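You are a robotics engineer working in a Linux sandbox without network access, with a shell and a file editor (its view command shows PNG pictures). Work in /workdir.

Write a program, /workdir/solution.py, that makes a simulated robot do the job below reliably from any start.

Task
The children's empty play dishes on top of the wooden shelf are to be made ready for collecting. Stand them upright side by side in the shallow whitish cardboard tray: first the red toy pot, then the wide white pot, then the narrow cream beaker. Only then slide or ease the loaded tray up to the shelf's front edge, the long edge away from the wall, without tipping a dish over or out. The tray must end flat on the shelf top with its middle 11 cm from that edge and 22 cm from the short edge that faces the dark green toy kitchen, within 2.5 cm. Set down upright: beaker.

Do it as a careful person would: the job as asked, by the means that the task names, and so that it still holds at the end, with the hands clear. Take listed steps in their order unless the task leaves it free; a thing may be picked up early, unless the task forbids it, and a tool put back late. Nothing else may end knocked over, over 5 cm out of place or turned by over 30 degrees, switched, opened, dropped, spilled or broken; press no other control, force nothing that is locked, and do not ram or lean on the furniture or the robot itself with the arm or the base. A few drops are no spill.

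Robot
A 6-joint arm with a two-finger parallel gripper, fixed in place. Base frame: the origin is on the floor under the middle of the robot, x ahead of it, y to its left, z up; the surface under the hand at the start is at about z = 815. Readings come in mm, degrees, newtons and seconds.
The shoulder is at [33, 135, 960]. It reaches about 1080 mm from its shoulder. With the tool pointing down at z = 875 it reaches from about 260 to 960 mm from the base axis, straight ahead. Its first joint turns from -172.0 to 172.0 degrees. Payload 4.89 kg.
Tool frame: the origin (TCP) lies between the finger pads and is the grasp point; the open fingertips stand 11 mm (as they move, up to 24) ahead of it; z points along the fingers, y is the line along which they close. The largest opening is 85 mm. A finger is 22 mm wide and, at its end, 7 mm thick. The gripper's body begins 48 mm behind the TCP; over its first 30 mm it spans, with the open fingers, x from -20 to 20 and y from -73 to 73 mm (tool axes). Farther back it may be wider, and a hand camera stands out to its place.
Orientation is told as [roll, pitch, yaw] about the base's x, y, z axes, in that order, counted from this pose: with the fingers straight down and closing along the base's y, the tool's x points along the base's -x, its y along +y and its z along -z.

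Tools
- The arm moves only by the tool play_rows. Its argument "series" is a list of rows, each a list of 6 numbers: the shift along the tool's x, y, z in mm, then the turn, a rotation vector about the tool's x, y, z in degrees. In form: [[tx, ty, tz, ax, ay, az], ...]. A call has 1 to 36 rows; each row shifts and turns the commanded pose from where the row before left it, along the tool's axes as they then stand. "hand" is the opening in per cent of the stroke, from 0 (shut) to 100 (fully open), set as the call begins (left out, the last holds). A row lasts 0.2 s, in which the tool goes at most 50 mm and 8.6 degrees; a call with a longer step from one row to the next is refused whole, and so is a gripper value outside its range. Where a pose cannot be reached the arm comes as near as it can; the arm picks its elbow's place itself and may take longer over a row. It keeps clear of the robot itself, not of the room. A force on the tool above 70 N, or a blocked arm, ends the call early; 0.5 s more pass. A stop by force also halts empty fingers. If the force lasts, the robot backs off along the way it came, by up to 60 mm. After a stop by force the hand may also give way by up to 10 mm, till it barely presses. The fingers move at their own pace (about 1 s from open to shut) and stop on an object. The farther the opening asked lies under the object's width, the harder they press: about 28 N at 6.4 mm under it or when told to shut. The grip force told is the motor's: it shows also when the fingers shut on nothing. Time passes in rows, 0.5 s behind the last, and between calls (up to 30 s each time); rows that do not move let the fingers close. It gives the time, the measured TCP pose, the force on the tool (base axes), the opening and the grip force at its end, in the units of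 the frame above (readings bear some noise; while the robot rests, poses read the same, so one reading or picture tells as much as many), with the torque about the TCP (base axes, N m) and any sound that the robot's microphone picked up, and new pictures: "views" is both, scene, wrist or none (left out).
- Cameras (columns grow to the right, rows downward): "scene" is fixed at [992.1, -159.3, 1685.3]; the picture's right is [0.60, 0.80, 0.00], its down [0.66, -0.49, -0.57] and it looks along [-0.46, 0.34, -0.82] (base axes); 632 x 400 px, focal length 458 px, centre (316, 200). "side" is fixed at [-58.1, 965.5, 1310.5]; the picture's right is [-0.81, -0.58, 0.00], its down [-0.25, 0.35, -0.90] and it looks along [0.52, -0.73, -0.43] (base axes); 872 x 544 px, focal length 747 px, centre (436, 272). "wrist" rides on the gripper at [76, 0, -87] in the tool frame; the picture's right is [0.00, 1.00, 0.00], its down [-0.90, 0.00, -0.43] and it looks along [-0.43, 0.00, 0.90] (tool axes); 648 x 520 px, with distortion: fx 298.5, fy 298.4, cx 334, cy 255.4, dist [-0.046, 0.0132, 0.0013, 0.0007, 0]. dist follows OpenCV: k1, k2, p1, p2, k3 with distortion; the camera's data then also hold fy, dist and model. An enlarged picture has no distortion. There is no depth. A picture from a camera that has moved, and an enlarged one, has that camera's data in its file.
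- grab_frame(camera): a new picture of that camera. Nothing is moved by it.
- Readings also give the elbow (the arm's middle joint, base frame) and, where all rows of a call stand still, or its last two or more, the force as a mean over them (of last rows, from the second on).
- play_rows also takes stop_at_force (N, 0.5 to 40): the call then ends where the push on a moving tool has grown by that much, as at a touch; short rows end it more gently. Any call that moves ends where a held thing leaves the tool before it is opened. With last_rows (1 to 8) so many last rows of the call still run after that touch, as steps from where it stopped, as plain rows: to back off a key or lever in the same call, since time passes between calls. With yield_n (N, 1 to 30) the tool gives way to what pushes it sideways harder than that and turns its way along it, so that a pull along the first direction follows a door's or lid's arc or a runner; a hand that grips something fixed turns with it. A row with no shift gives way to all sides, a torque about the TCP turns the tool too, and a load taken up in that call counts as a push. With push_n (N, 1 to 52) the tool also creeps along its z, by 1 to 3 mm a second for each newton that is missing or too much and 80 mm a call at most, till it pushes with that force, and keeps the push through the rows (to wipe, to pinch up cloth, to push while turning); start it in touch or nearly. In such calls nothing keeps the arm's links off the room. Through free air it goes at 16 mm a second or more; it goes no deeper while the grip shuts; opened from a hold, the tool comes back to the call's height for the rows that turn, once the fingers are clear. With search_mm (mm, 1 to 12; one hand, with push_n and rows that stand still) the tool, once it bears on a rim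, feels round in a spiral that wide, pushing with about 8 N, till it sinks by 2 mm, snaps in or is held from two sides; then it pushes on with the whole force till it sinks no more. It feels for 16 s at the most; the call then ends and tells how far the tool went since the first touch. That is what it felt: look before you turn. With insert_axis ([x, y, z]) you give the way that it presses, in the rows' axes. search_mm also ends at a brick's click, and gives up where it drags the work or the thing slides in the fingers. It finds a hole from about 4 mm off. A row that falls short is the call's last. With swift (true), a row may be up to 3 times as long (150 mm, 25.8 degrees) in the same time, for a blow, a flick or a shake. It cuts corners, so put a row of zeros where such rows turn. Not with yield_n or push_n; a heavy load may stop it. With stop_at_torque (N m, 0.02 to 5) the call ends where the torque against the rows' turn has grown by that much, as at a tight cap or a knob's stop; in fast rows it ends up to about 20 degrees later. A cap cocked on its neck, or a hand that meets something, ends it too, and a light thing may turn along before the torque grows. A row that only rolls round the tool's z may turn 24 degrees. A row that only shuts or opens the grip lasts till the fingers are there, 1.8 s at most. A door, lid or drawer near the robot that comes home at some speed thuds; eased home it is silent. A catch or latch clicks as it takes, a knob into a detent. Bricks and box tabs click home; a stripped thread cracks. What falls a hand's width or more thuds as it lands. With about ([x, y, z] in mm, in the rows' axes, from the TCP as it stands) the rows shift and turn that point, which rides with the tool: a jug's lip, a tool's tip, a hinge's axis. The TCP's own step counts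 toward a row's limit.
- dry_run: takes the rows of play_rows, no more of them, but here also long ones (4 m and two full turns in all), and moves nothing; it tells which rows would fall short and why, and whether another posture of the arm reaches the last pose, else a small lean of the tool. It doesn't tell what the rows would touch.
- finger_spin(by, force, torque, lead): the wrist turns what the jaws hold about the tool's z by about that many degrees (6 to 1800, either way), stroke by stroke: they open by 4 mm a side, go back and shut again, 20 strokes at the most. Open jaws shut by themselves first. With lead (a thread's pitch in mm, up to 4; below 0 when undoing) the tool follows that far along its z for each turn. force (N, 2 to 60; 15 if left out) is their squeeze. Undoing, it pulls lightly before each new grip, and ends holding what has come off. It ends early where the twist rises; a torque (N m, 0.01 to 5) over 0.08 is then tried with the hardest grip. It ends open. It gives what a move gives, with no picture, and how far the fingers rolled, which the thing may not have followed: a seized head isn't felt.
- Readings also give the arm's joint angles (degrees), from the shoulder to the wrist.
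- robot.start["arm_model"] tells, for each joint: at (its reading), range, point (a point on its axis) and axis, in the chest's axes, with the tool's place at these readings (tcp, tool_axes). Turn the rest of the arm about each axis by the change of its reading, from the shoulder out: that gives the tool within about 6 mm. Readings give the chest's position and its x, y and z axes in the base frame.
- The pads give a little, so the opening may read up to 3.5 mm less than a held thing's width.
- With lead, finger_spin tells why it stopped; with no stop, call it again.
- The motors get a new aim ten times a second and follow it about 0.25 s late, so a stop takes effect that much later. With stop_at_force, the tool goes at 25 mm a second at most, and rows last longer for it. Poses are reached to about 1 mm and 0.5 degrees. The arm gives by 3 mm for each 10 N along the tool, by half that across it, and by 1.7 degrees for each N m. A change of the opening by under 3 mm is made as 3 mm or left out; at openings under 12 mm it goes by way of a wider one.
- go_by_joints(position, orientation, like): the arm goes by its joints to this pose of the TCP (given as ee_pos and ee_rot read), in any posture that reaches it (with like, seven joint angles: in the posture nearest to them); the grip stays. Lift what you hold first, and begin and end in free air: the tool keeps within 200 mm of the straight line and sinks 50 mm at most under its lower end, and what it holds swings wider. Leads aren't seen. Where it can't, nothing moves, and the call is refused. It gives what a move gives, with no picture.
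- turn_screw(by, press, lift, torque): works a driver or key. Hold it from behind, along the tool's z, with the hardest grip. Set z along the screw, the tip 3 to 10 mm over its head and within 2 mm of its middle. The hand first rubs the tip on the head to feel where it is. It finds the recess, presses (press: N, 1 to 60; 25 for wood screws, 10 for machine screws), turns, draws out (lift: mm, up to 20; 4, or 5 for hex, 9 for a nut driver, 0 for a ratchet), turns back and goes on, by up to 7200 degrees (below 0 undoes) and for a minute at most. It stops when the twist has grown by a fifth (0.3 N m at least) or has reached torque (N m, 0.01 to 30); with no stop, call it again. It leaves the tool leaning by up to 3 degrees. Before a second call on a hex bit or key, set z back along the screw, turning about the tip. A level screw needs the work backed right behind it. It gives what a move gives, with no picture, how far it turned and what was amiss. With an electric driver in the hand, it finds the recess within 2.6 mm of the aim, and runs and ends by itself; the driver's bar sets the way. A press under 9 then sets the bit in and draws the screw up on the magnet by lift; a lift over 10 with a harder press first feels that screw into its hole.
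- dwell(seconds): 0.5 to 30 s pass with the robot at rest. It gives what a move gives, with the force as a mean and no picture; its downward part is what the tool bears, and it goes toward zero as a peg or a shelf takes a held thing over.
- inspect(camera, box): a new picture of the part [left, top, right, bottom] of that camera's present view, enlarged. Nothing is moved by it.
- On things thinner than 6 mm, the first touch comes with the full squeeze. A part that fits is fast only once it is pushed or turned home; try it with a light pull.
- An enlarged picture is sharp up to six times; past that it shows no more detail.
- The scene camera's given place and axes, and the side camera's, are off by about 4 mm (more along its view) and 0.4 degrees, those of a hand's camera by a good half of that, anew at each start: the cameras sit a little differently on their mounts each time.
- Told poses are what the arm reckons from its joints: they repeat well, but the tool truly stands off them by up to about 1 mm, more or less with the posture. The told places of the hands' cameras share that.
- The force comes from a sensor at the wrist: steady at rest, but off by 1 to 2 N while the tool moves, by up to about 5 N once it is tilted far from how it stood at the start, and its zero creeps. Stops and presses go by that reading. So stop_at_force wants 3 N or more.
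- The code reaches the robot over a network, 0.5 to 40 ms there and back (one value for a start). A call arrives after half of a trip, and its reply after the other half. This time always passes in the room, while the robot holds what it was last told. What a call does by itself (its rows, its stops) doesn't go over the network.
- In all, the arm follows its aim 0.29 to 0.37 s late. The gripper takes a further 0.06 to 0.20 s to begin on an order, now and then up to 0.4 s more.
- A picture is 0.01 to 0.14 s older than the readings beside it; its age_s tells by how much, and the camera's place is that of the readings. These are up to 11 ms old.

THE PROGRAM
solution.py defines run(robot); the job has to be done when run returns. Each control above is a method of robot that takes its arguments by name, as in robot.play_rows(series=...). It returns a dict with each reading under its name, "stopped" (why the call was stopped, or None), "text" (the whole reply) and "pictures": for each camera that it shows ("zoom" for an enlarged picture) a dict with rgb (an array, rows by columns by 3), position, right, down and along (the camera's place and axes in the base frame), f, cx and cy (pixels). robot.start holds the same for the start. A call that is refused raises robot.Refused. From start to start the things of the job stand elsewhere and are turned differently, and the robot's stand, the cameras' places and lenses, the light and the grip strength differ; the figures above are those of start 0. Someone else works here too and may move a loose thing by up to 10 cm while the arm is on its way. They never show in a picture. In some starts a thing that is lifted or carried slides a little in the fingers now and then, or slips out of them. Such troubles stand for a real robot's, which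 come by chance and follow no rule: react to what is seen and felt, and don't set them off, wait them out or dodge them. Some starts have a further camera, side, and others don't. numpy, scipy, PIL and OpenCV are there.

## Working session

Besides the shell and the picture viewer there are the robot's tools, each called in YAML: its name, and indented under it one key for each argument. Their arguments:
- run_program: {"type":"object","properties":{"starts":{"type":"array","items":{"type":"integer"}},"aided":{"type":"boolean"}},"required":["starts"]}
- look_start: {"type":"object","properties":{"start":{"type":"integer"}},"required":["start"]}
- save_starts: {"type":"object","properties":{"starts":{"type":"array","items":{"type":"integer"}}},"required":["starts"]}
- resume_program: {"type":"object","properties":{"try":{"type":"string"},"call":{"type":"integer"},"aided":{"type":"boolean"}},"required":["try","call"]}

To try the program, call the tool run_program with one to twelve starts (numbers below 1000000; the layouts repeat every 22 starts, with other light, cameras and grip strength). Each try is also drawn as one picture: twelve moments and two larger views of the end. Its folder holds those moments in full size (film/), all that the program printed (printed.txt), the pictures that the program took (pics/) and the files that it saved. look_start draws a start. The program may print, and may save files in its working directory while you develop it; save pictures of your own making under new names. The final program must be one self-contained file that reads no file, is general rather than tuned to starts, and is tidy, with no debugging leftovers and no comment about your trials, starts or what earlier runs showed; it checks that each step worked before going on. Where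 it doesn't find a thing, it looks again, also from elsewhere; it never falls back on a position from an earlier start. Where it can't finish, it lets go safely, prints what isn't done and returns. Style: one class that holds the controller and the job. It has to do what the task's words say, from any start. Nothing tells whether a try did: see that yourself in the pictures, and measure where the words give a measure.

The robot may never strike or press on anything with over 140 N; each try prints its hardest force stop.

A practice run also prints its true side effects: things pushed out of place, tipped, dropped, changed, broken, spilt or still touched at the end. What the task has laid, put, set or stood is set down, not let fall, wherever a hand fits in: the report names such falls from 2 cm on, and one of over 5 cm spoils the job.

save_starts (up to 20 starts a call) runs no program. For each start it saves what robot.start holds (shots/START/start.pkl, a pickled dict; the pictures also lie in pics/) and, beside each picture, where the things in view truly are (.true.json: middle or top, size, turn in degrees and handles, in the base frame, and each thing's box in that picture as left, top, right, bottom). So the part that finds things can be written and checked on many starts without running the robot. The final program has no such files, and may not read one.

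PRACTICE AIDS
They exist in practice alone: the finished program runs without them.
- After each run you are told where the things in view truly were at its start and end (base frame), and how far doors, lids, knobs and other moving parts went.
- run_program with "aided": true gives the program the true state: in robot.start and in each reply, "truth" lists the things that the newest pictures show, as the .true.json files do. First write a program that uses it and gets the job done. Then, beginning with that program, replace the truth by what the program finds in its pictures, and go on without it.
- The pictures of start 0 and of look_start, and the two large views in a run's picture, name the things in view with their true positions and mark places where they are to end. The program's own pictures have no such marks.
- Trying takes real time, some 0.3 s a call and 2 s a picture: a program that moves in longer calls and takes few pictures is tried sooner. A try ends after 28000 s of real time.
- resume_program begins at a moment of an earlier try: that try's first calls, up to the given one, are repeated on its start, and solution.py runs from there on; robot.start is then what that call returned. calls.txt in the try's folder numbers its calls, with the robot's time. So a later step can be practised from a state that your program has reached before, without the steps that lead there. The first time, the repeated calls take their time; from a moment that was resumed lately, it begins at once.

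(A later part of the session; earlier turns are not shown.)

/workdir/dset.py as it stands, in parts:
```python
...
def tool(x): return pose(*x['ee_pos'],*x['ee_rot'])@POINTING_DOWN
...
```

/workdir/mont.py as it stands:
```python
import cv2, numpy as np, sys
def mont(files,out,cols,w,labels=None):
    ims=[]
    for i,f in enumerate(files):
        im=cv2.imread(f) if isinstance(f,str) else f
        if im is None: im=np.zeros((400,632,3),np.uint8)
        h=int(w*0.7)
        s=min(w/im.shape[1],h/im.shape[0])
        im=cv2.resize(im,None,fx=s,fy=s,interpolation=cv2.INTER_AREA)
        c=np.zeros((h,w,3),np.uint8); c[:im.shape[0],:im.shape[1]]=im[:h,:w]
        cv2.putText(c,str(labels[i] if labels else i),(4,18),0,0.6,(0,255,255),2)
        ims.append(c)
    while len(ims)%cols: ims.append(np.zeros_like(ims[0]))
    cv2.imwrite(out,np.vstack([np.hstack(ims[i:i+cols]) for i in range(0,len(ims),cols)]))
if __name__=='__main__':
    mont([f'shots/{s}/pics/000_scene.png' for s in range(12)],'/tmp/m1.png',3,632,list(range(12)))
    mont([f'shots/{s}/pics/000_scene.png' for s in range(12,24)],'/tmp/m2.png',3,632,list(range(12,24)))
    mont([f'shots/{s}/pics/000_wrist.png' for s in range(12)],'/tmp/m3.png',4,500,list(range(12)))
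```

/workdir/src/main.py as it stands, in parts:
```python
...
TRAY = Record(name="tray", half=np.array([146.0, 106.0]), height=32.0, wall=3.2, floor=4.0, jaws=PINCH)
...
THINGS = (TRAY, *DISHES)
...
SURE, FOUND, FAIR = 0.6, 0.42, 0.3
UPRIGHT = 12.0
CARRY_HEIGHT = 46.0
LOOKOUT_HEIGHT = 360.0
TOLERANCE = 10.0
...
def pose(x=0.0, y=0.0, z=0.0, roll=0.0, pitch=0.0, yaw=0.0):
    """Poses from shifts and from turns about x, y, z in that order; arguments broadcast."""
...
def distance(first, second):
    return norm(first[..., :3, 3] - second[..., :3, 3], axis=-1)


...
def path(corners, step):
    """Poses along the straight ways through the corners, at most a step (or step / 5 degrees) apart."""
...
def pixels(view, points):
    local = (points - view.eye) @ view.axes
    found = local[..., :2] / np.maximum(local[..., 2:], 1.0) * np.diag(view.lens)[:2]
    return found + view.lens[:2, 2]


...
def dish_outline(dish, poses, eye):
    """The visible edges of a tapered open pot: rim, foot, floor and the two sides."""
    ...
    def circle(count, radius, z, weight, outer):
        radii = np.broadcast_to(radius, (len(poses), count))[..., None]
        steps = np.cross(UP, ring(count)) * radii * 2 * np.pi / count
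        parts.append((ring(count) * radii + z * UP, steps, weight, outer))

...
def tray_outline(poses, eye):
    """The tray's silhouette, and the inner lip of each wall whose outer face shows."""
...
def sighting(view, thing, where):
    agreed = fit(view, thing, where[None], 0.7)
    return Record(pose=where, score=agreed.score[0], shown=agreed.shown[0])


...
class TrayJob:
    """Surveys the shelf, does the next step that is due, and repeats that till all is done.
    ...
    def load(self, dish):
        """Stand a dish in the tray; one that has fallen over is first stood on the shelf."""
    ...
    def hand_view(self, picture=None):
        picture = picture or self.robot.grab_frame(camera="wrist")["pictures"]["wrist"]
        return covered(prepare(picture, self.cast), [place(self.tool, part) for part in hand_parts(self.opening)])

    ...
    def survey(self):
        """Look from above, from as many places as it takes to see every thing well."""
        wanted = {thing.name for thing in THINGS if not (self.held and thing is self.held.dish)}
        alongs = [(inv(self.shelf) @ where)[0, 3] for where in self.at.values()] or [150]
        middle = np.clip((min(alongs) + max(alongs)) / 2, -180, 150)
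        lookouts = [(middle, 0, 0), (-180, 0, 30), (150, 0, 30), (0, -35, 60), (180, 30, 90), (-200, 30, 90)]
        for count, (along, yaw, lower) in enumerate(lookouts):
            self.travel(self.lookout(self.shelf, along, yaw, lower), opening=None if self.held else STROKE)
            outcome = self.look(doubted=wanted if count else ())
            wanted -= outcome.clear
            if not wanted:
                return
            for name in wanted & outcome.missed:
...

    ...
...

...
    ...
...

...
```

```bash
                del self.at[name]
        raise RuntimeError("the " + " and the ".join(sorted(wanted)) + " could not be found")

    def look(self, doubted=()):
        """Take a picture and update all places; tells which things were clearly seen and which missed."""
        view = self.hand_view()
        if self.held:
            self.watch_held(view)
            view = covered(view, [place(self.tool @ self.held.seen, 1.06 * dish_hull(self.held.dish))])
        outcome = Record(clear=set(), missed=set())
        for thing in THINGS:
            if self.held and thing is self.held.dish:
                continue
            own_view, earlier = self.unobstructed(view, thing), self.at.get(thing.name)
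            expected = earlier is not None and sighting(own_view, thing, earlier).shown > 0.45
            if earlier is not None and not expected:
                continue
            seen = self.locate(own_view, thing, earlier, thing.name in doubted)
            if seen:
                self.at[thing.name] = seen.pose
                if seen.shown > 0.65 and seen.score > FOUND:
                    outcome.clear.add(thing.name)
            elif expected:
                outcome.missed.add(thing.name)
        return outcome

    def unobstructed(self, view, thing):
        """The view without what the dishes in front of a thing hide."""
        own = self.at.get(thing.name)
        limit = np.inf if thing is TRAY else 0.0 if own is None else norm(own[:2, 3] - view.eye[:2])
        return covered(view, [place(where, 1.04 * dish_hull(dish)) for dish, where in self.known(DISHES, thing)
                              if norm(where[:2, 3] - view.eye[:2]) < limit])

    def locate(self, view, thing, earlier, may_have_fallen):
        """A sighting of a thing, at its earlier place or anywhere on the shelf, or None."""
        tray = self.at.get(TRAY.name)
        seen = None
        if earlier is not None:
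            near = refine_tray(view, earlier) if thing is TRAY else refine_dish(view, thing, earlier, tray)
            seen = near if near.score > FAIR else None
        searches = [lambda: search_tray(view, self.shelf)] if thing is TRAY else [
            lambda search=search: search(view, thing, self.shelf, tray)
            for search in (search_standing, search_fallen)[:1 + may_have_fallen]]
        for search in searches:
            if thing is TRAY or not seen or seen.score < SURE:
                other = search()
                if other.score > max(FOUND, seen.score + 0.1 if seen else 0) and other.shown > 0.5:
                    seen = other
        if seen and thing is not TRAY and thing.handles:
            seen.pose = turn_to_handles(view, thing, seen.pose, earlier)
        return seen

    def confirm(self, thing, grasp):
        """Check that a thing is still in place; gives the grasp, corrected by the new sighting."""
        earlier = self.at[thing.name]
        missed = thing.name in self.look().missed
        middles = [where @ pose(z=thing.height) for where in (earlier, self.at[thing.name])]
        self.require(not missed and distance(*middles) < 12, f"the {thing.name} has moved")
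        return pose(*(middles[1] - middles[0])[:3, 3]) @ grasp

    def watch_held(self, view):
        """Check that the held dish is still in the fingers, and follow it if it has slid."""
        held = self.held
        self.require(self.is_gripping(), f"the {held.dish.name} slipped out of the fingers")
        seen = best_of(adjust_dish(view, held.dish, self.tool @ held.seen, spread)
                       for spread in ([2, 2, 3, 3, 3], [4, 4, 8, 12, 12]))
        now = inv(self.tool) @ seen.pose
        hull = dish_hull(held.dish)
        if seen.score > FOUND and np.abs(place(now, hull) - place(held.seen, hull)).max() > 6:
            held.pose, held.seen = now @ inv(held.seen) @ held.pose, now

    # ------------------------------------------------------------ planning

    def known(self, things, but=None):
        return [(thing, self.at[thing.name]) for thing in things if thing is not but and thing.name in self.at]

    def variation(self, size):
        """An angle that changes with each setback, so that a step isn't repeated in just the same way."""
        return size * (0, -1, 1)[self.setbacks % 3]

    def gap(self, poses, balls, but=None):
        """For each pose, how far the balls stay from the room's wall, the dishes and the tray's walls."""
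        points = place(poses, balls[:, :3])
        gaps = SHELF.half[1] + 8 - place(inv(self.shelf), points)[..., 1]
        for thing, where in self.known(THINGS, but):
            gaps = np.minimum(gaps, distance_from(thing, place(inv(where), points)))
        return (gaps - balls[:, 3]).min(-1)

    def hand_merit(self, tools, opening, but=None):
        """How good these tool poses are: roomy, in reach, near upright, the camera away from the wall."""
        balls = hand_balls(opening)
        over_shelf = (place(tools, balls[:, :3])[..., 2] - balls[:, 3]).min(-1) - SHELF.top
        gap = np.minimum(self.gap(tools, balls, but), over_shelf)
        wrists = tools[:, :3, 3] - WRIST_BEHIND_TCP * tools[:, :3, 2]
        spare = WRIST_REACH - norm(wrists + 110 * UP - self.shoulder, axis=-1)
        level = inv(self.shelf) @ tools @ POINTING_DOWN
        yaw, lean = wrap(heading(level) - 75), tilt(level)
        merit = np.minimum(gap, 15) + 0.2 * np.minimum(spare, 40) - 0.02 * np.abs(yaw - self.variation(50))
        return np.where((gap > 1) & (spare > 0) & (np.abs(yaw) < 88) & (lean < 62), merit - 0.1 * lean, -np.inf)

    def rate_spots(self, dish, poses, costs):
        """Upright poses that leave room round the dish, with their merits."""
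        poses = standing(dish, poses, self.at.get(TRAY.name))
        gaps = self.gap(poses, dish_balls(dish), dish)
        return poses[gaps > 2], (np.minimum(gaps, 15) - costs)[gaps > 2]

    def tray_spots(self, dish):
        room = TRAY.half - dish.foot - 8
        x, y, yaw = grid(*(np.arange(-200.0, 200, 10)[np.abs(np.arange(-200, 200, 10)) < half] for half in room),
                         np.arange(0, 360, 15)).T
        costs = 0.12 * np.hypot(x - dish.slot[0], y - dish.slot[1])
        costs += 0.1 * np.abs(wrap(yaw - 80, 180)) * (dish.handles > 0)
        return self.rate_spots(dish, self.at[TRAY.name] @ pose(x, y, yaw=yaw), costs)

    def shelf_spots(self, dish):
        x, y, yaw = grid(*(np.arange(-half, half, 30) for half in SHELF.half - 80), np.arange(0, 360, 15)).T
        poses = self.shelf @ pose(x, y, yaw=yaw)
        if TRAY.name in self.at:
            poses = poses[~in_tray(self.at[TRAY.name], poses)]
        return self.rate_spots(dish, poses, 0.02 * distance(poses, self.at.get(dish.name, self.tool)))

    def choose_spot(self, dish, grip, spots):
        """The best pose of the tool for setting a dish down from this grip, and its merit."""
        poses, merits = spots
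        tools = poses @ grip
        merits = merits + self.hand_merit(tools, dish.jaws.loose, dish)
        if self.held:
            merits -= 0.01 * distance(tools, self.tool) + 0.01 * norm(turn(self.tool, tools), axis=-1)
        return tools[np.argmax(merits)], merits.max()

    def choose_grip(self, dish, spots):
        """The grip with the most room both where the dish is and where it is to go."""
        where = self.at[dish.name]
        options, costs = grips(dish, [0] if tilt(where) < UPRIGHT else [-55, -45, -35, -20, 0, 20, 35, 45, 55])
        merits = self.hand_merit(where @ options, dish.jaws.open, dish) - costs
        merits -= 0.01 * norm(turn(self.tool, where @ options), axis=-1)
        rated = spots(dish)
        self.require(len(rated[0]) > 0, f"there is no room for the {dish.name}")
        for index in np.flatnonzero(np.isfinite(merits)):
            merits[index] += self.choose_spot(dish, options[index], rated)[1]
        self.require(np.isfinite(merits.max()), f"the hand has no room to move the {dish.name}")
        return options[np.argmax(merits)]

    def choose_tray_grip(self):
        """A pinch of the tray's wall, near the middle of the side that leads, clear of the dishes."""
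        points, normals, _ = rectangle(TRAY.half - TRAY.wall / 2, 19)
        yaws = np.degrees(np.arctan2(normals[:, 1], normals[:, 0]))
        options = np.concatenate([pose(points[:, 0], points[:, 1], TRAY.height + 2, yaw=yaws + side)
                                  for side in (-90, 90)]) @ POINTING_DOWN
        along = np.tile(norm(np.cross(points, normals), axis=1), 2)
        in_corner = np.tile((np.abs(points[:, :2]) > TRAY.half - 35).all(1), 2)
        tray = self.at[TRAY.name]
        merits = self.hand_merit(tray @ options, PINCH.open, TRAY) - 0.05 * along + 0.03 * -options[:, 1, 3]
        merits += np.where(np.isfinite(self.hand_merit(self.goal @ options, PINCH.open, TRAY)) & ~in_corner,
                           0, -np.inf)
        self.require(np.isfinite(merits.max()), "the hand has no room at the tray's wall")
        return options[np.argmax(merits)]

    def route(self, goal):
        """The corners of a short way to the goal that keeps clear of things: round them, else over them."""
        middle = between(self.tool, goal, [0.5])[0]
        x, y = grid(*(np.linspace(-half, half, count) for half, count in zip(SHELF.half - 55, (12, 7)))).T
        shifts = (self.shelf @ pose(x, y) - middle)[:, :2, 3]
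        over = [pose(z=max(SHELF.top + 210 - end[2, 3], 0)) @ end for end in (self.tool, goal)]
        balls = hand_balls(self.opening)
        if self.held:
            dish = dish_balls(self.held.dish)
            balls = np.vstack([balls, np.hstack([place(self.held.pose, dish[:, :3]), dish[:, 3:]])])

        def cost(corners):
            poses = path([self.tool, *corners], 20)
            return 20 * len(poses) + 600 * np.exp(-np.maximum(self.gap(poses, balls), -20) / 6).sum()

        routes = [[goal], [*over, goal]] + [[pose(*shift) @ middle, goal] for shift in shifts]
        costs = np.array([cost(corners) for corners in routes])
        costs[1] += 900 * bool(self.held)
        costs[2:] += 30
        return routes[np.argmin(costs)]

    # ------------------------------------------------------------ moving

    def read(self, reply):
        self.tool = pose(*reply["ee_pos"], *reply["ee_rot"]) @ POINTING_DOWN
        self.opening = float(np.clip(reply["gripper_width"], 0, STROKE))

    def is_gripping(self):
        return 1.0 < self.opening - self.jaws.shut < 15.0

    def set_opening(self, opening):
        self.read(self.robot.play_rows(series=[[0.0] * 6], hand=100 * opening / STROKE))

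    def move(self, *corners, step=40.0, opening=None, **options):
        """Move straight through the corners; gives the reason if the robot stopped early."""
        poses = path([self.tool, *corners], step)
        rows = np.hstack([(inv(poses[:-1]) @ poses[1:])[:, :3, 3], turn(poses[:-1], poses[1:])])
        if opening is not None:
            options["hand"] = 100 * opening / STROKE
        for part in np.array_split(rows, (len(rows) + 35) // 36):
            reply = self.robot.play_rows(series=part.tolist(), **options)
            self.read(reply)
            if reply["stopped"]:
                return reply["stopped"]
        return None

    def go(self, *corners, **options):
        """Move, and insist on arriving."""
        stopped = self.move(*corners, **options)
        self.require(distance(self.tool, corners[-1]) < 6, f"the hand fell short ({stopped})")

    def travel(self, goal, opening=None):
        if distance(self.tool, goal) > 1 or norm(turn(self.tool, goal)) > 1 or opening is not None:
            self.go(*self.route(goal), step=20 if self.held else 40, opening=opening)


def run(robot):
    TrayJob(robot).run()
E
cat > src/dev.py <<'E'


# ================================================================ development wrapper
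import pickle as _pk, time as _tm, traceback as _tb, builtins as _bi
_L = []; _T = []
def _say(*a): _T.append(" ".join(map(str, a)))
def print(*a): _say("PRINT", *a); _bi.print(*a)
np.set_printoptions(suppress=True, precision=1, linewidth=200)
class _Spy:
    def __init__(s, r): s.r = r; s.start = r.start; s.Refused = r.Refused; _L.append(dict(r.start, call="start"))
    def __getattr__(s, n):
        def f(**k):
            x = getattr(s.r, n)(**k); _L.append(dict(x, call=n, args=k))
            _say(len(_L) - 1, n, len(k.get("series", [])), {a: b for a, b in k.items() if a != "series"}, *[x.get(q) for q in ("clock", "ee_pos", "ee_rot", "force", "gripper_width", "stopped")], [l for l in x["text"].split("\n") if "sound" in l or "hear" in l])
            return x
        return f
def _sh(job, P):
    e = inv(job.shelf) @ P; return f"({e[0,3]:.0f},{e[1,3]:.0f},{e[2,3]:.0f}) h{heading(e):.0f} t{tilt(e):.0f}"
class _Job(TrayJob):
    def locate(s, view, thing, earlier, f):
        r = super().locate(view, thing, earlier, f)
        _L[-1].setdefault("seen", {})[thing.name] = r and dict(vars(r))
        _say("     ", thing.name, (_sh(s, r.pose) + f" score {r.score:.2f} shown {r.shown:.2f}" + (f" d {distance(r.pose, earlier):.0f}" if earlier is not None else "")) if r else "NONE", "fallen?" if f else "")
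        return r
    def look(s, *a, **k):
        st = _pk.loads(_pk.dumps(dict(at=s.at, shelf=s.shelf, cast=s.cast, tool=s.tool, opening=s.opening, held=s.held and dict(dish=s.held.dish.name, pose=s.held.pose, seen=s.held.seen))))
        try: return super().look(*a, **k)
        finally: _L[-1]["state"] = st
    def watch_held(s, v):
        a = s.held.pose; super().watch_held(v)
        if a is not s.held.pose: _say("      SLID", (s.held.pose - a)[:3, 3], norm(turn(a, s.held.pose)).round(1))
    def find_shelf(s):
        super().find_shelf(); _say("shelf", s.shelf[:3, 3], heading(s.shelf), "goal", s.goal[:3, 3], "cast", s.cast * 100)
    def route(s, g):
        r = super().route(g); _say("   route", len(r)); return r
    def choose_spot(s, d, g, sp):
        r = super().choose_spot(d, g, sp)
        if s.held:
            e = inv(s.at["tray"]) @ r[0] @ s.held.pose; _say("   spot", e[:3, 3], round(float(heading(e))), "merit", round(float(r[1]), 1))
        return r
def run(robot):
    t = _tm.process_time()
    try: _Job(_Spy(robot)).run()
    except Exception: _say(_tb.format_exc()); raise
    finally:
        _say("cpu", _tm.process_time() - t)
        _pk.dump(_L, open("log.pkl", "wb")); _pk.dump("\n".join(_T), open("text.pkl", "wb"))
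E
cat src/main.py src/dev.py > solution.py; python -c "import solution"; cat > show.py <<'E'
import pickle,sys
print("\n".join(l[:230] for l in pickle.load(open(sys.argv[1]+'/text.pkl','rb')).split("\n")))
E
```

```text
(no output)
```

run_program:
  starts: [1]

```text
start 1: the program ran to its end; ended at 154 s after 84 calls; force stops 0; side effects: none; picture: runs/006_start1/film.png
truly, at the start (base frame, mm): toy pot middle [736.0, 66.0, 840.0], turned 168.0 degrees; white pairs tray middle [803.0, 321.0, 831.0], turned -45.0 degrees; white oil pot middle [523.0, 218.0, 850.0], turned -75.0 degrees; white beaker middle [486.0, 431.0, 858.0], turned 17.0 degrees; pine shelf top top [613.0, 377.0, 815.0], turned -45.0 degrees
truly, at the end (base frame, mm): toy pot middle [444.0, 330.0, 844.0], turned -153.0 degrees; white pairs tray middle [414.0, 408.0, 831.0], turned -45.0 degrees; white oil pot middle [411.0, 435.0, 854.0], turned -87.0 degrees; white beaker middle [310.0, 444.0, 862.0], turned 12.0 degrees; pine shelf top top [613.0, 377.0, 815.0], turned -45.0 degrees
Setback: the red toy pot has moved.
Done: the dishes stand in the tray, and the tray is at the front edge.
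```

```bash
cd /workdir; python show.py runs/006_start1 | cut -c1-170 | head -190
```

```text
1 play_rows 2 {'hand': 100.0} 1.1 [574.8, 92.5, 1174.7] [0.0, -0.1, 0.1] [-0.4, 0.2, 0.2] 85.3 None []
2 grab_frame 0 {'camera': 'scene'} None None None None None None []
3 grab_frame 0 {'camera': 'wrist'} None None None None None None []
4 play_rows 10 {} 4.2 [411.6, 449.5, 1175.6] [0.0, 0.4, 44.5] [0.1, 0.1, 0.0] 85.3 None []
5 grab_frame 0 {'camera': 'wrist'} None None None None None None []
6 play_rows 9 {} 7.0 [642.4, 211.8, 1174.0] [0.1, -0.3, 44.2] [-0.3, 0.4, 0.1] 85.3 None []
7 grab_frame 0 {'camera': 'wrist'} None None None None None None []
shelf [609.7 378.2 815. ] -44.9508522630262 goal [406.8 412.7 815. ] cast [-1.9  0.3]
   route 1
8 play_rows 1 {'hand': 100.0} 9.3 [655.6, 212.8, 1175.4] [0.2, -0.2, 45.0] [-0.4, 0.6, 0.8] 85.3 None []
9 grab_frame 0 {'camera': 'wrist'} None None None None None None []
      tray (175,93,0) h-0 t0 score 0.93 shown 1.00 
      red toy pot (307,-133,0) h33 t0 score 0.71 shown 1.00 
      white pot (52,-176,0) h0 t0 score 0.97 shown 1.00 
      cream beaker (-125,-54,0) h0 t0 score 0.91 shown 1.00 
   route 1
10 play_rows 8 {'hand': 35.294117647058826} 14.4 [744.4, 119.5, 993.0] [-5.2, 0.1, -11.9] [0.0, 0.2, 0.9] 30.3 None []
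11 grab_frame 0 {'camera': 'wrist'} None None None None None None []
      tray (178,94,0) h-1 t0 score 0.67 shown 0.54 d 3 
      red toy pot (307,-132,0) h33 t0 score 0.82 shown 1.00 d 1 
   route 1
12 play_rows 2 {} 17.4 [743.8, 114.9, 922.3] [-5.3, 0.1, -11.8] [-0.1, 0.3, 1.0] 30.3 None []
13 grab_frame 0 {'camera': 'wrist'} None None None None None None []
      red toy pot (289,-128,0) h33 t0 score 0.83 shown 0.94 d 19 
PRINT Setback: the red toy pot has moved.
14 play_rows 6 {} 19.7 [745.1, 122.5, 1005.0] [-5.3, 0.0, -11.8] [0.0, 0.6, 0.4] 30.3 None []
   route 1
15 play_rows 8 {'hand': 100.0} 22.1 [607.0, 260.5, 1175.3] [-0.1, -0.3, 44.9] [0.1, 0.1, 0.4] 85.3 None []
16 grab_frame 0 {'camera': 'wrist'} None None None None None None []
      tray (173,93,0) h0 t0 score 0.90 shown 0.92 d 5 
      red toy pot (241,-117,0) h33 t0 score 0.72 shown 1.00 d 49 
      white pot (51,-176,0) h0 t0 score 0.99 shown 1.00 d 1 
      cream beaker (-126,-53,0) h0 t0 score 0.91 shown 1.00 d 1 
   route 1
17 play_rows 8 {'hand': 35.294117647058826} 26.9 [710.1, 178.8, 992.4] [-5.0, 0.1, -12.2] [0.1, -0.2, 0.6] 30.9 None []
18 grab_frame 0 {'camera': 'wrist'} None None None None None None []
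      tray (177,94,0) h-0 t0 score 0.74 shown 0.64 d 4 
      red toy pot (241,-117,0) h33 t0 score 0.83 shown 1.00 d 1 
   route 1
19 play_rows 2 {} 30.2 [707.1, 171.9, 922.9] [-5.0, 0.0, -11.6] [0.1, 0.1, 0.0] 30.9 None []
20 grab_frame 0 {'camera': 'wrist'} None None None None None None []
      tray (172,93,0) h-0 t0 score 0.64 shown 0.44 d 5 
      red toy pot (241,-117,0) h33 t0 score 0.78 shown 0.89 d 1 
21 play_rows 1 {} 32.1 [708.1, 173.1, 922.7] [-5.0, 0.0, -12.1] [0.1, 0.6, 0.9] 30.9 None []
22 play_rows 6 {'stop_at_force': 6} 35.2 [707.1, 168.2, 862.7] [-5.0, 0.0, -12.1] [-0.1, 0.4, 0.3] 30.9 None []
23 grab_frame 0 {'camera': 'wrist'} None None None None None None []
      red toy pot (241,-117,0) h32 t0 score 0.66 shown 0.82 d 0 
24 play_rows 1 {'hand': 0.0} 37.4 [707.1, 168.3, 862.7] [-5.0, 0.0, -12.1] [0.1, 0.4, 0.6] 4.4 None []
25 grab_frame 0 {'camera': 'wrist'} None None None None None None []
26 play_rows 6 {} 39.6 [707.0, 168.1, 908.0] [-5.0, 0.0, -12.1] [0.1, 0.0, -0.4] 4.4 None []
27 grab_frame 0 {'camera': 'wrist'} None None None None None None []
   spot [ 80. -30.   4.] 75 merit 34.0
   route 2
28 play_rows 13 {} 43.5 [810.9, 283.7, 908.9] [-4.9, 0.0, 30.0] [0.4, -0.1, -0.5] 4.4 None []
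29 grab_frame 0 {'camera': 'wrist'} None None None None None None []
   spot [ 80. -30.   4.] 75 merit 35.6
30 play_rows 15 {'stop_at_force': 4} 47.2 [811.2, 283.1, 866.2] [-5.0, 0.1, 30.0] [0.6, 0.2, 1.1] 4.1 stopped in row 13: the force on the tool changed by as much as was a
31 play_rows 1 {'hand': 25.88235294117647} 48.3 [811.1, 283.1, 866.2] [-4.9, 0.1, 30.0] [0.5, 0.4, 0.5] 22.1 None []
32 play_rows 6 {} 50.2 [806.3, 291.4, 975.7] [-5.0, 0.0, 30.0] [-0.2, 0.1, 0.4] 22.1 None []
   route 1
33 play_rows 8 {'hand': 100.0} 52.6 [593.9, 274.2, 1174.4] [-0.3, -0.1, 45.0] [0.0, -0.2, 0.0] 85.3 None []
34 grab_frame 0 {'camera': 'wrist'} None None None None None None []
      tray (174,93,0) h1 t0 score 0.90 shown 0.92 d 2 
      red toy pot (250,59,4) h71 t0 score 0.71 shown 0.90 d 5 
      white pot (51,-177,0) h0 t0 score 0.98 shown 1.00 d 1 
      cream beaker (-126,-54,0) h0 t0 score 0.88 shown 1.00 d 0 
   route 1
35 play_rows 8 {'hand': 35.294117647058826} 56.7 [507.6, 170.1, 1013.3] [2.3, 0.2, -15.1] [0.0, -0.1, 0.6] 29.9 None []
36 grab_frame 0 {'camera': 'wrist'} None None None None None None []
      tray (175,92,0) h-0 t0 score 0.63 shown 0.52 d 2 
      white pot (50,-177,0) h0 t0 score 1.00 shown 0.99 d 1 
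   route 1
37 play_rows 2 {} 59.2 [508.0, 172.8, 943.3] [2.8, 0.1, -15.0] [0.1, 0.2, 0.6] 29.6 None []
38 grab_frame 0 {'camera': 'wrist'} None None None None None None []
      white pot (50,-177,0) h0 t0 score 0.95 shown 0.90 d 0 
39 play_rows 1 {} 60.5 [508.8, 174.0, 942.3] [2.3, -0.1, -15.0] [-0.2, -0.4, 0.4] 29.6 None []
40 play_rows 6 {'stop_at_force': 6} 63.6 [508.6, 175.8, 883.3] [2.4, -0.1, -15.0] [0.1, 0.2, 0.2] 29.6 None []
41 grab_frame 0 {'camera': 'wrist'} None None None None None None []
      white pot (51,-177,0) h0 t0 score 0.91 shown 0.83 d 1 
42 play_rows 1 {'hand': 0.0} 65.6 [508.6, 175.7, 883.3] [2.4, 0.0, -14.5] [0.0, 0.0, 0.7] 4.8 None []
43 grab_frame 0 {'camera': 'wrist'} None None None None None None []
44 play_rows 6 {} 67.8 [508.8, 175.1, 929.2] [2.3, 0.0, -14.5] [0.2, -0.1, -0.1] 4.8 None []
45 grab_frame 0 {'camera': 'wrist'} None None None None None None []
   spot [-20.  20.   4.] -15 merit 34.4
   route 1
46 play_rows 15 {} 72.1 [776.9, 309.8, 929.7] [2.6, 0.4, -30.2] [0.1, 0.0, 0.4] 4.8 None []
47 grab_frame 0 {'camera': 'wrist'} None None None None None None []
   spot [-20.  20.   4.] -15 merit 37.1
48 play_rows 16 {'stop_at_force': 4} 75.8 [777.3, 309.5, 887.0] [2.6, -0.1, -30.2] [0.8, 0.0, 0.7] 4.8 stopped in row 14: the force on the tool changed by as much as was 
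49 play_rows 1 {'hand': 25.88235294117647} 77.3 [777.2, 309.5, 887.0] [2.6, -0.1, -30.2] [0.4, -0.4, 0.3] 22.1 None []
50 play_rows 6 {} 79.2 [774.3, 304.9, 996.7] [2.6, -0.2, -30.2] [0.2, 0.3, 0.3] 22.1 None []
   route 1
51 play_rows 10 {'hand': 100.0} 82.0 [594.2, 273.9, 1175.5] [0.1, -0.1, 45.4] [-0.2, -0.1, -0.1] 84.7 None []
52 grab_frame 0 {'camera': 'wrist'} None None None None None None []
      tray (174,92,0) h0 t0 score 0.88 shown 0.89 d 2 
      red toy pot (249,59,4) h72 t0 score 0.73 shown 0.91 d 1 
      white pot (153,110,4) h-15 t0 score 0.69 shown 1.00 d 4 
      cream beaker (-125,-54,0) h0 t0 score 0.85 shown 1.00 d 0 
   route 1
53 play_rows 8 {'hand': 100.0} 86.0 [482.6, 428.6, 1015.1] [0.0, -0.1, -15.2] [0.5, 0.1, 0.9] 84.7 None []
54 grab_frame 0 {'camera': 'wrist'} None None None None None None []
      tray (171,94,0) h0 t0 score 0.68 shown 0.80 d 3 
      red toy pot NONE 
      white pot (144,108,4) h-15 t0 score 0.39 shown 0.75 d 9 
      cream beaker (-127,-51,0) h0 t0 score 0.92 shown 1.00 d 3 
   route 1
55 play_rows 2 {} 89.8 [483.5, 431.5, 944.8] [-0.2, 0.0, -14.6] [0.2, 0.1, 0.7] 84.7 None []
56 grab_frame 0 {'camera': 'wrist'} None None None None None None []
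      tray (170,94,0) h0 t0 score 0.67 shown 0.61 d 1 
      cream beaker (-127,-52,0) h0 t0 score 0.89 shown 1.00 d 0 
57 play_rows 1 {} 92.0 [482.9, 431.9, 945.0] [-0.1, 0.0, -15.1] [0.4, 0.3, 0.5] 84.7 None []
58 play_rows 7 {'stop_at_force': 6} 95.1 [483.0, 431.7, 884.8] [-0.2, 0.0, -15.1] [0.3, 0.1, 0.3] 84.7 None []
59 grab_frame 0 {'camera': 'wrist'} None None None None None None []
      cream beaker (-128,-52,0) h0 t0 score 0.93 shown 1.00 d 1 
60 play_rows 1 {'hand': 58.8235294117647} 97.9 [483.2, 431.7, 885.6] [0.0, 0.2, -15.1] [0.6, -0.2, 3.3] 58.8 None []
61 grab_frame 0 {'camera': 'wrist'} None None None None None None []
62 play_rows 6 {} 100.2 [483.0, 431.6, 930.0] [0.1, 0.4, -15.1] [-0.1, -0.1, 0.0] 58.8 None []
63 grab_frame 0 {'camera': 'wrist'} None None None None None None []
   spot [-100.  -40.    4.] 0 merit 35.6
   route 1
64 play_rows 12 {} 103.9 [697.9, 366.8, 933.2] [-0.1, -0.5, -14.6] [-0.5, -0.4, -0.2] 58.5 None []
65 grab_frame 0 {'camera': 'wrist'} None None None None None None []
      tray (176,97,0) h0 t0 score 0.69 shown 0.67 d 6 
   spot [-100.  -50.    4.] 0 merit 36.2
   route 1
66 play_rows 1 {} 106.0 [696.6, 357.9, 930.9] [0.2, 0.0, -14.6] [0.4, 0.1, 0.1] 58.5 None []
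67 play_rows 15 {'stop_at_force': 4} 109.1 [696.2, 357.2, 889.6] [-0.1, 0.1, -14.9] [0.2, 0.5, 1.4] 58.5 stopped in row 13: the force on the tool changed by as much as wa
68 play_rows 1 {'hand': 91.76470588235294} 110.4 [696.2, 357.2, 889.6] [-0.1, 0.1, -14.9] [-0.1, 0.5, 0.6] 77.9 None []
69 play_rows 6 {} 112.3 [696.4, 357.3, 999.6] [-0.1, 0.1, -14.9] [0.1, 0.1, 0.6] 77.9 None []
   route 1
70 play_rows 8 {'hand': 100.0} 114.8 [655.9, 212.2, 1174.4] [0.2, 0.1, 44.8] [0.5, 0.4, 0.3] 85.3 None []
71 grab_frame 0 {'camera': 'wrist'} None None None None None None []
      tray (175,93,0) h0 t0 score 0.84 shown 0.98 d 4 
      red toy pot (251,58,4) h72 t0 score 0.74 shown 1.00 d 2 
      white pot (154,110,4) h-15 t0 score 0.68 shown 1.00 d 10 
      cream beaker (78,44,4) h0 t0 score 0.66 shown 1.00 d 3 
   route 1
72 play_rows 12 {'hand': 35.294117647058826} 119.9 [726.0, 246.6, 979.3] [0.1, -0.1, -44.6] [0.0, -0.1, 0.9] 29.9 None []
73 grab_frame 0 {'camera': 'wrist'} None None None None None None []
      tray (174,95,0) h-0 t0 score 0.62 shown 0.63 d 3 
      red toy pot (250,62,4) h72 t0 score 0.55 shown 0.59 d 4 
      white pot (154,111,4) h-15 t0 score 0.70 shown 1.00 d 1 
      cream beaker (79,46,4) h0 t0 score 0.67 shown 0.84 d 3 
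   route 1
74 play_rows 2 {} 123.3 [725.7, 248.7, 908.9] [0.0, 0.0, -44.9] [0.3, 0.3, 0.1] 29.9 None []
75 grab_frame 0 {'camera': 'wrist'} None None None None None None []
      tray (169,95,0) h0 t0 score 0.62 shown 0.51 d 5 
      white pot (154,110,4) h-15 t0 score 0.53 shown 0.65 d 1 
      cream beaker (79,45,4) h0 t0 score 0.62 shown 0.62 d 1 
76 play_rows 1 {} 126.2 [723.0, 252.7, 908.6] [0.0, 0.0, -44.9] [0.2, -0.4, 0.4] 29.9 None []
77 play_rows 6 {'stop_at_force': 6} 129.3 [723.1, 252.4, 849.8] [0.0, 0.0, -44.9] [0.3, 0.0, 1.2] 29.9 None []
78 grab_frame 0 {'camera': 'wrist'} None None None None None None []
79 play_rows 1 {'hand': 0.0} 131.0 [723.0, 252.4, 849.8] [0.0, 0.0, -45.1] [0.2, 0.1, 0.8] 2.7 None []
80 play_rows 34 {'stop_at_force': 20} 147.8 [333.7, 339.8, 849.8] [0.0, -0.1, -45.3] [0.7, -0.3, 0.2] 2.7 None []
81 play_rows 1 {'hand': 25.88235294117647} 149.1 [333.7, 339.8, 849.8] [0.0, -0.1, -45.3] [0.3, 0.1, 0.1] 22.1 None []
82 play_rows 6 {} 151.0 [333.8, 340.0, 960.0] [0.1, -0.1, -45.3] [0.4, 0.2, 0.3] 22.1 None []
   route 1
83 play_rows 12 {'hand': 100.0} 154.2 [427.1, 441.5, 1173.8] [-0.1, 0.0, 45.0] [0.2, -0.1, 0.2] 84.7 None []
84 grab_frame 0 {'camera': 'wrist'} None None None None None None []
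      tray (-161,-119,0) h-0 t0 score 0.88 shown 0.97 d 8 
      red toy pot (-84,-153,4) h72 t0 score 0.83 shown 1.00 d 4 
      white pot (-182,-102,4) h-15 t0 score 0.76 shown 1.00 d 3 
      cream beaker (-259,-167,4) h0 t0 score 0.67 shown 1.00 d 3 
PRINT Done: the dishes stand in the tray, and the tray is at the front edge.
cpu 35.312617999000004
```

View /workdir/runs/006_start1/film.png

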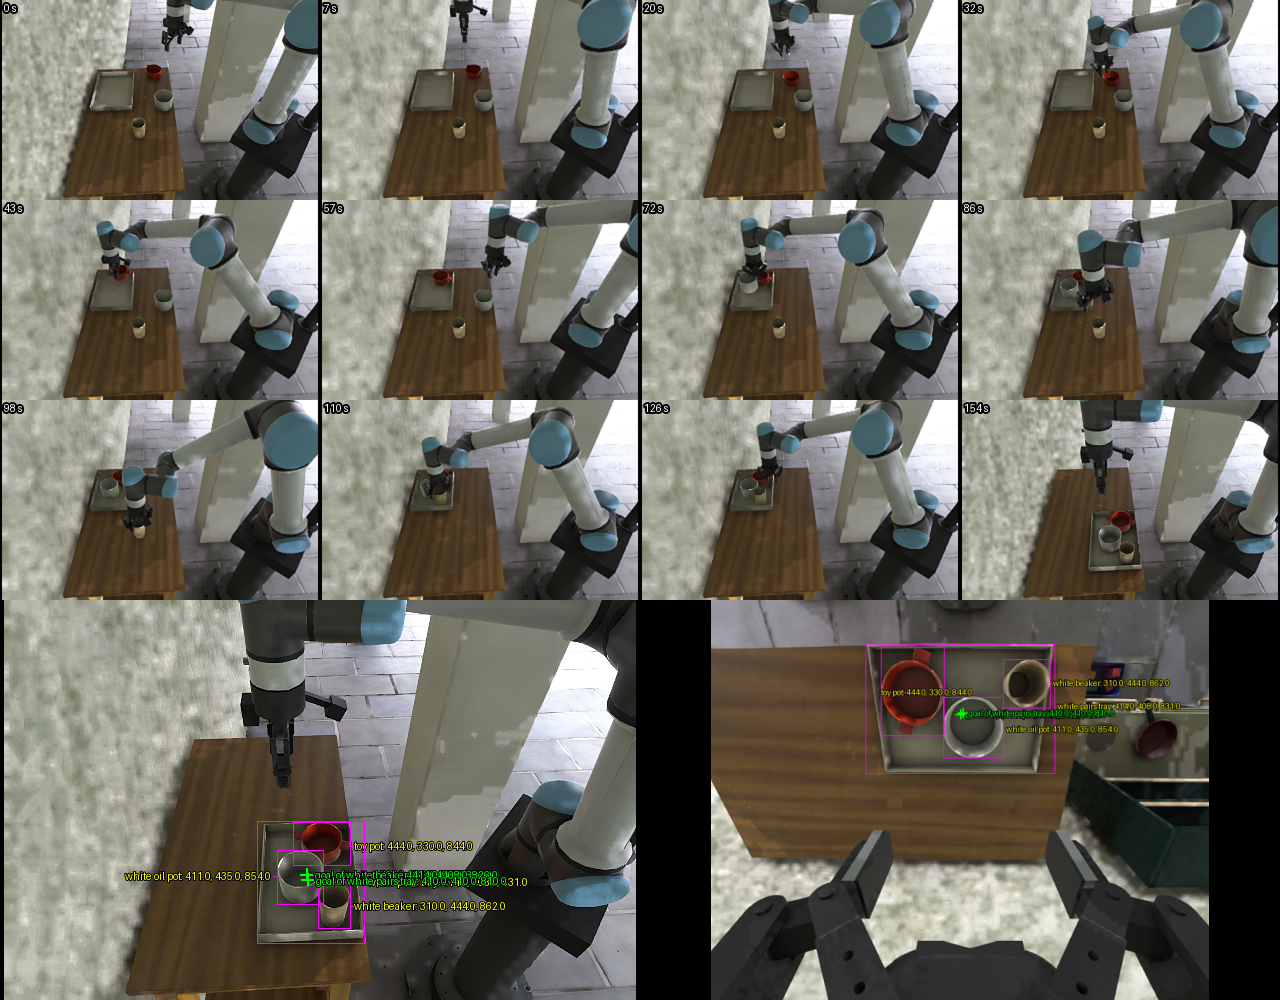

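```bash
cd /workdir; export OMP_NUM_THREADS=1 OPENBLAS_NUM_THREADS=1; cat > rp.py <<'E'
import sys,pickle,glob; sys.path.insert(0,'/workdir/src')
import numpy as np, cv2, main as M
from main import *
from mont import mont
np.set_printoptions(suppress=True,precision=2,linewidth=200)
BY={t.name:t for t in THINGS}
class Fake:
    Refused=KeyError
    def __init__(s,L): s.start=L[0]; s.x=None
    def grab_frame(s,camera): return s.x
def job_at(L,i):
    r=Fake(L); j=TrayJob(r); st=pickle.loads(pickle.dumps(L[i]['state'])); r.x=L[i]
    for k in('at','shelf','cast','tool','opening'): setattr(j,k,st[k])
    j.goal=j.shelf@pose(-168,-119)
    if st['held']:
        h=st['held']; j.held=Record(dish=BY[h['dish']],pose=h['pose'],seen=h['seen']); j.jaws=j.held.dish.jaws
    return j
def rgb(x):
    p=x['pictures']['wrist']; K=np.array([[p['f'],0,p['cx']],[0,p['fy'],p['cy']],[0,0,1]])
    return cv2.undistort(np.ascontiguousarray(p['rgb']),K,np.array(p['dist']))[...,::-1].copy()
def draw(im,v,thing,P,col=(0,255,0)):
    o=tray_outline(P[None],v.eye) if thing is TRAY else dish_outline(thing,P[None],v.eye)
    for a,b in zip(pixels(v,o.points[0]),o.weights[0]):
        if b>0 and np.abs(a).max()<5000: cv2.circle(im,tuple(int(k) for k in a),2,col,-1)
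def picture(L,i):
    j=job_at(L,i); v=j.hand_view(); im=rgb(L[i])
    for n,P in j.at.items(): draw(im,v,BY[n],P,(255,255,0))
    for n,s in L[i].get('seen',{}).items():
        if s: draw(im,v,BY[n],s['pose'])
    if j.held: draw(im,v,j.held.dish,j.tool@j.held.seen,(255,0,255))
    return im
if __name__=='__main__':
    L=pickle.load(open(sys.argv[1]+'/log.pkl','rb')); I=[int(a) for a in sys.argv[2:]]
    mont([picture(L,i) for i in I],'/tmp/a.png',min(3,len(I)),640,I)
E
python rp.py runs/006_start1 27 29 45 47 65 78
```

```text
(no output)
```

View /tmp/a.png

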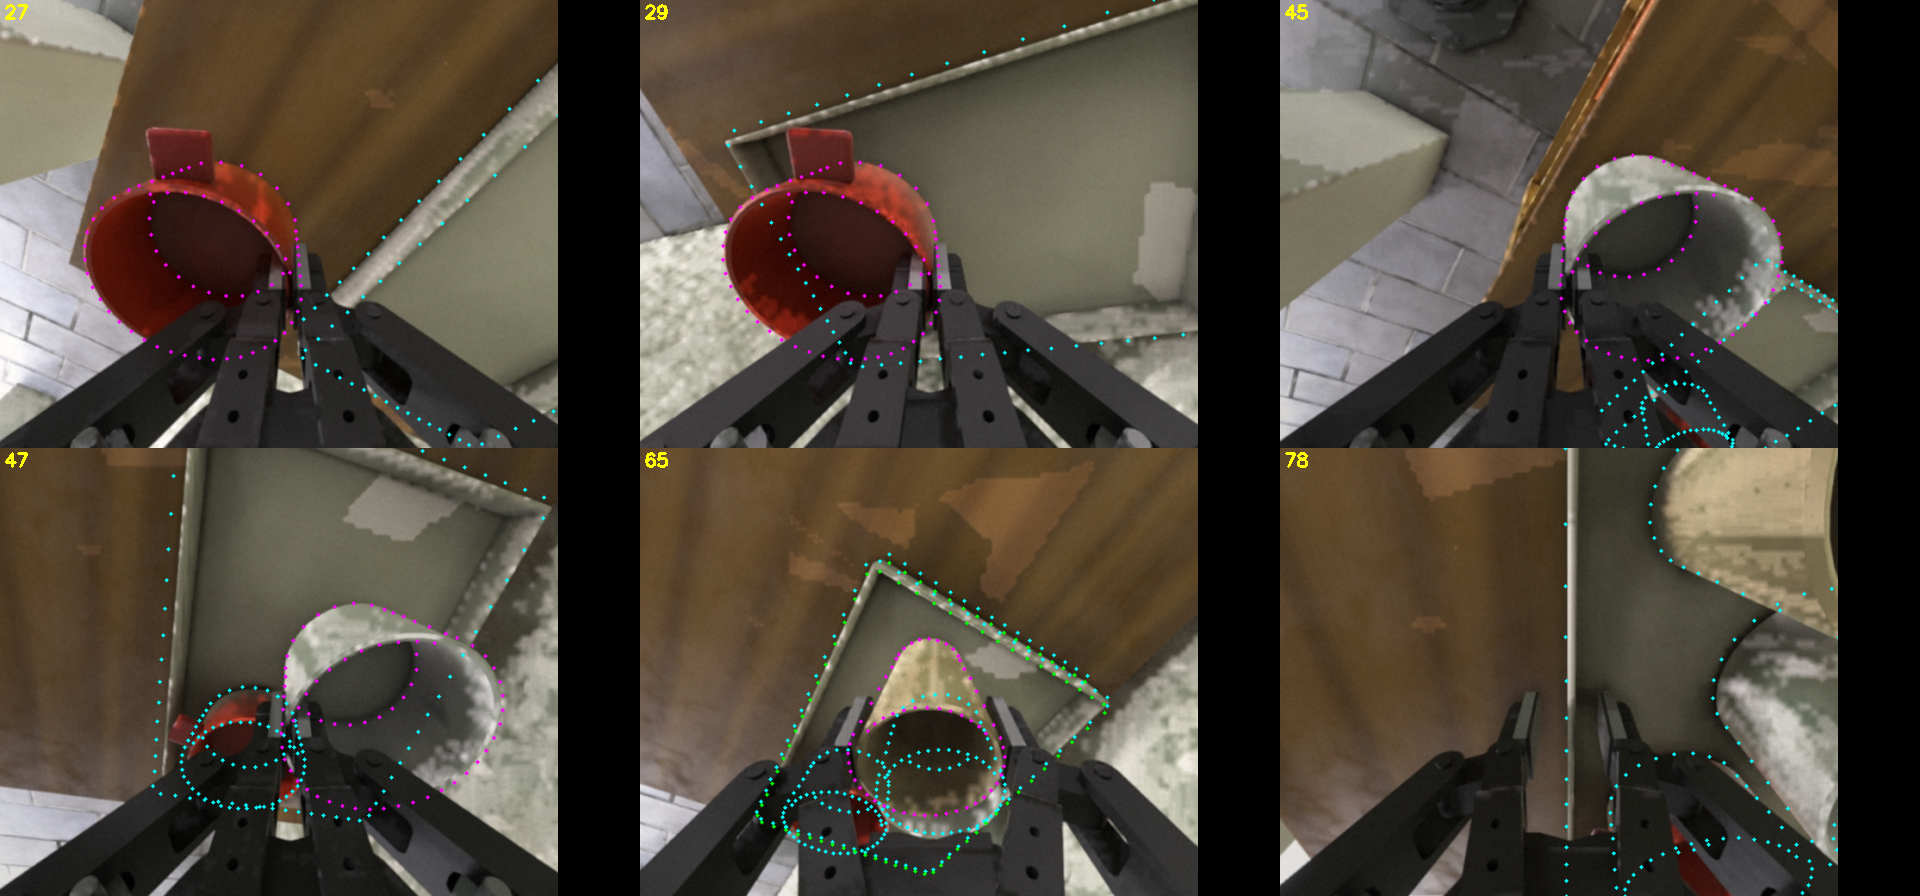

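```bash
cd /workdir; python - <<'E'
s=open('src/main.py').read()
old=s[s.index("        outcome = Record(clear=set(), missed=set())"):s.index("    def unobstructed(self")]
new='''        outcome = Record(clear=set(), missed=set())
        for thing in self.loose_things():
            own_view, earlier = self.unobstructed(view, thing), self.at.get(thing.name)
            if earlier is not None and sighting(own_view, thing, earlier).shown < (0.22 if thing is TRAY else 0.45):
                continue
            seen = self.locate(own_view, thing, earlier, thing.name in doubted)
            if seen is None:
                outcome.missed.add(thing.name)
                continue
            sight_line = view.eye - seen.pose[:3, 3]
            if seen.shown > 0.72 and seen.score > FOUND and norm(sight_line[:2]) < 1.1 * sight_line[2]:
                outcome.clear.add(thing.name)
            if thing.name in outcome.clear or earlier is None or distance(seen.pose, earlier) > MOVED:
                self.at[thing.name] = seen.pose
        return outcome

    def loose_things(self):
        return [thing for thing in THINGS if not (self.held and thing is self.held.dish)]

'''
s=s.replace(old,new)
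s=s.replace("wanted = {thing.name for thing in THINGS if not (self.held and thing is self.held.dish)}","wanted = {thing.name for thing in self.loose_things()}")
s=s.replace("""                del self.at[name]
""","""                self.at.pop(name, None)
""")
s=s.replace("UPRIGHT = 12.0\n","UPRIGHT = 12.0\nMOVED = 12.0\n")
s=s.replace("distance(*middles) < 12,","distance(*middles) < MOVED,")
open('src/main.py','w').write(s)
E
cat src/main.py src/dev.py > solution.py; python -c "import solution"
```

```text
(no output)
```

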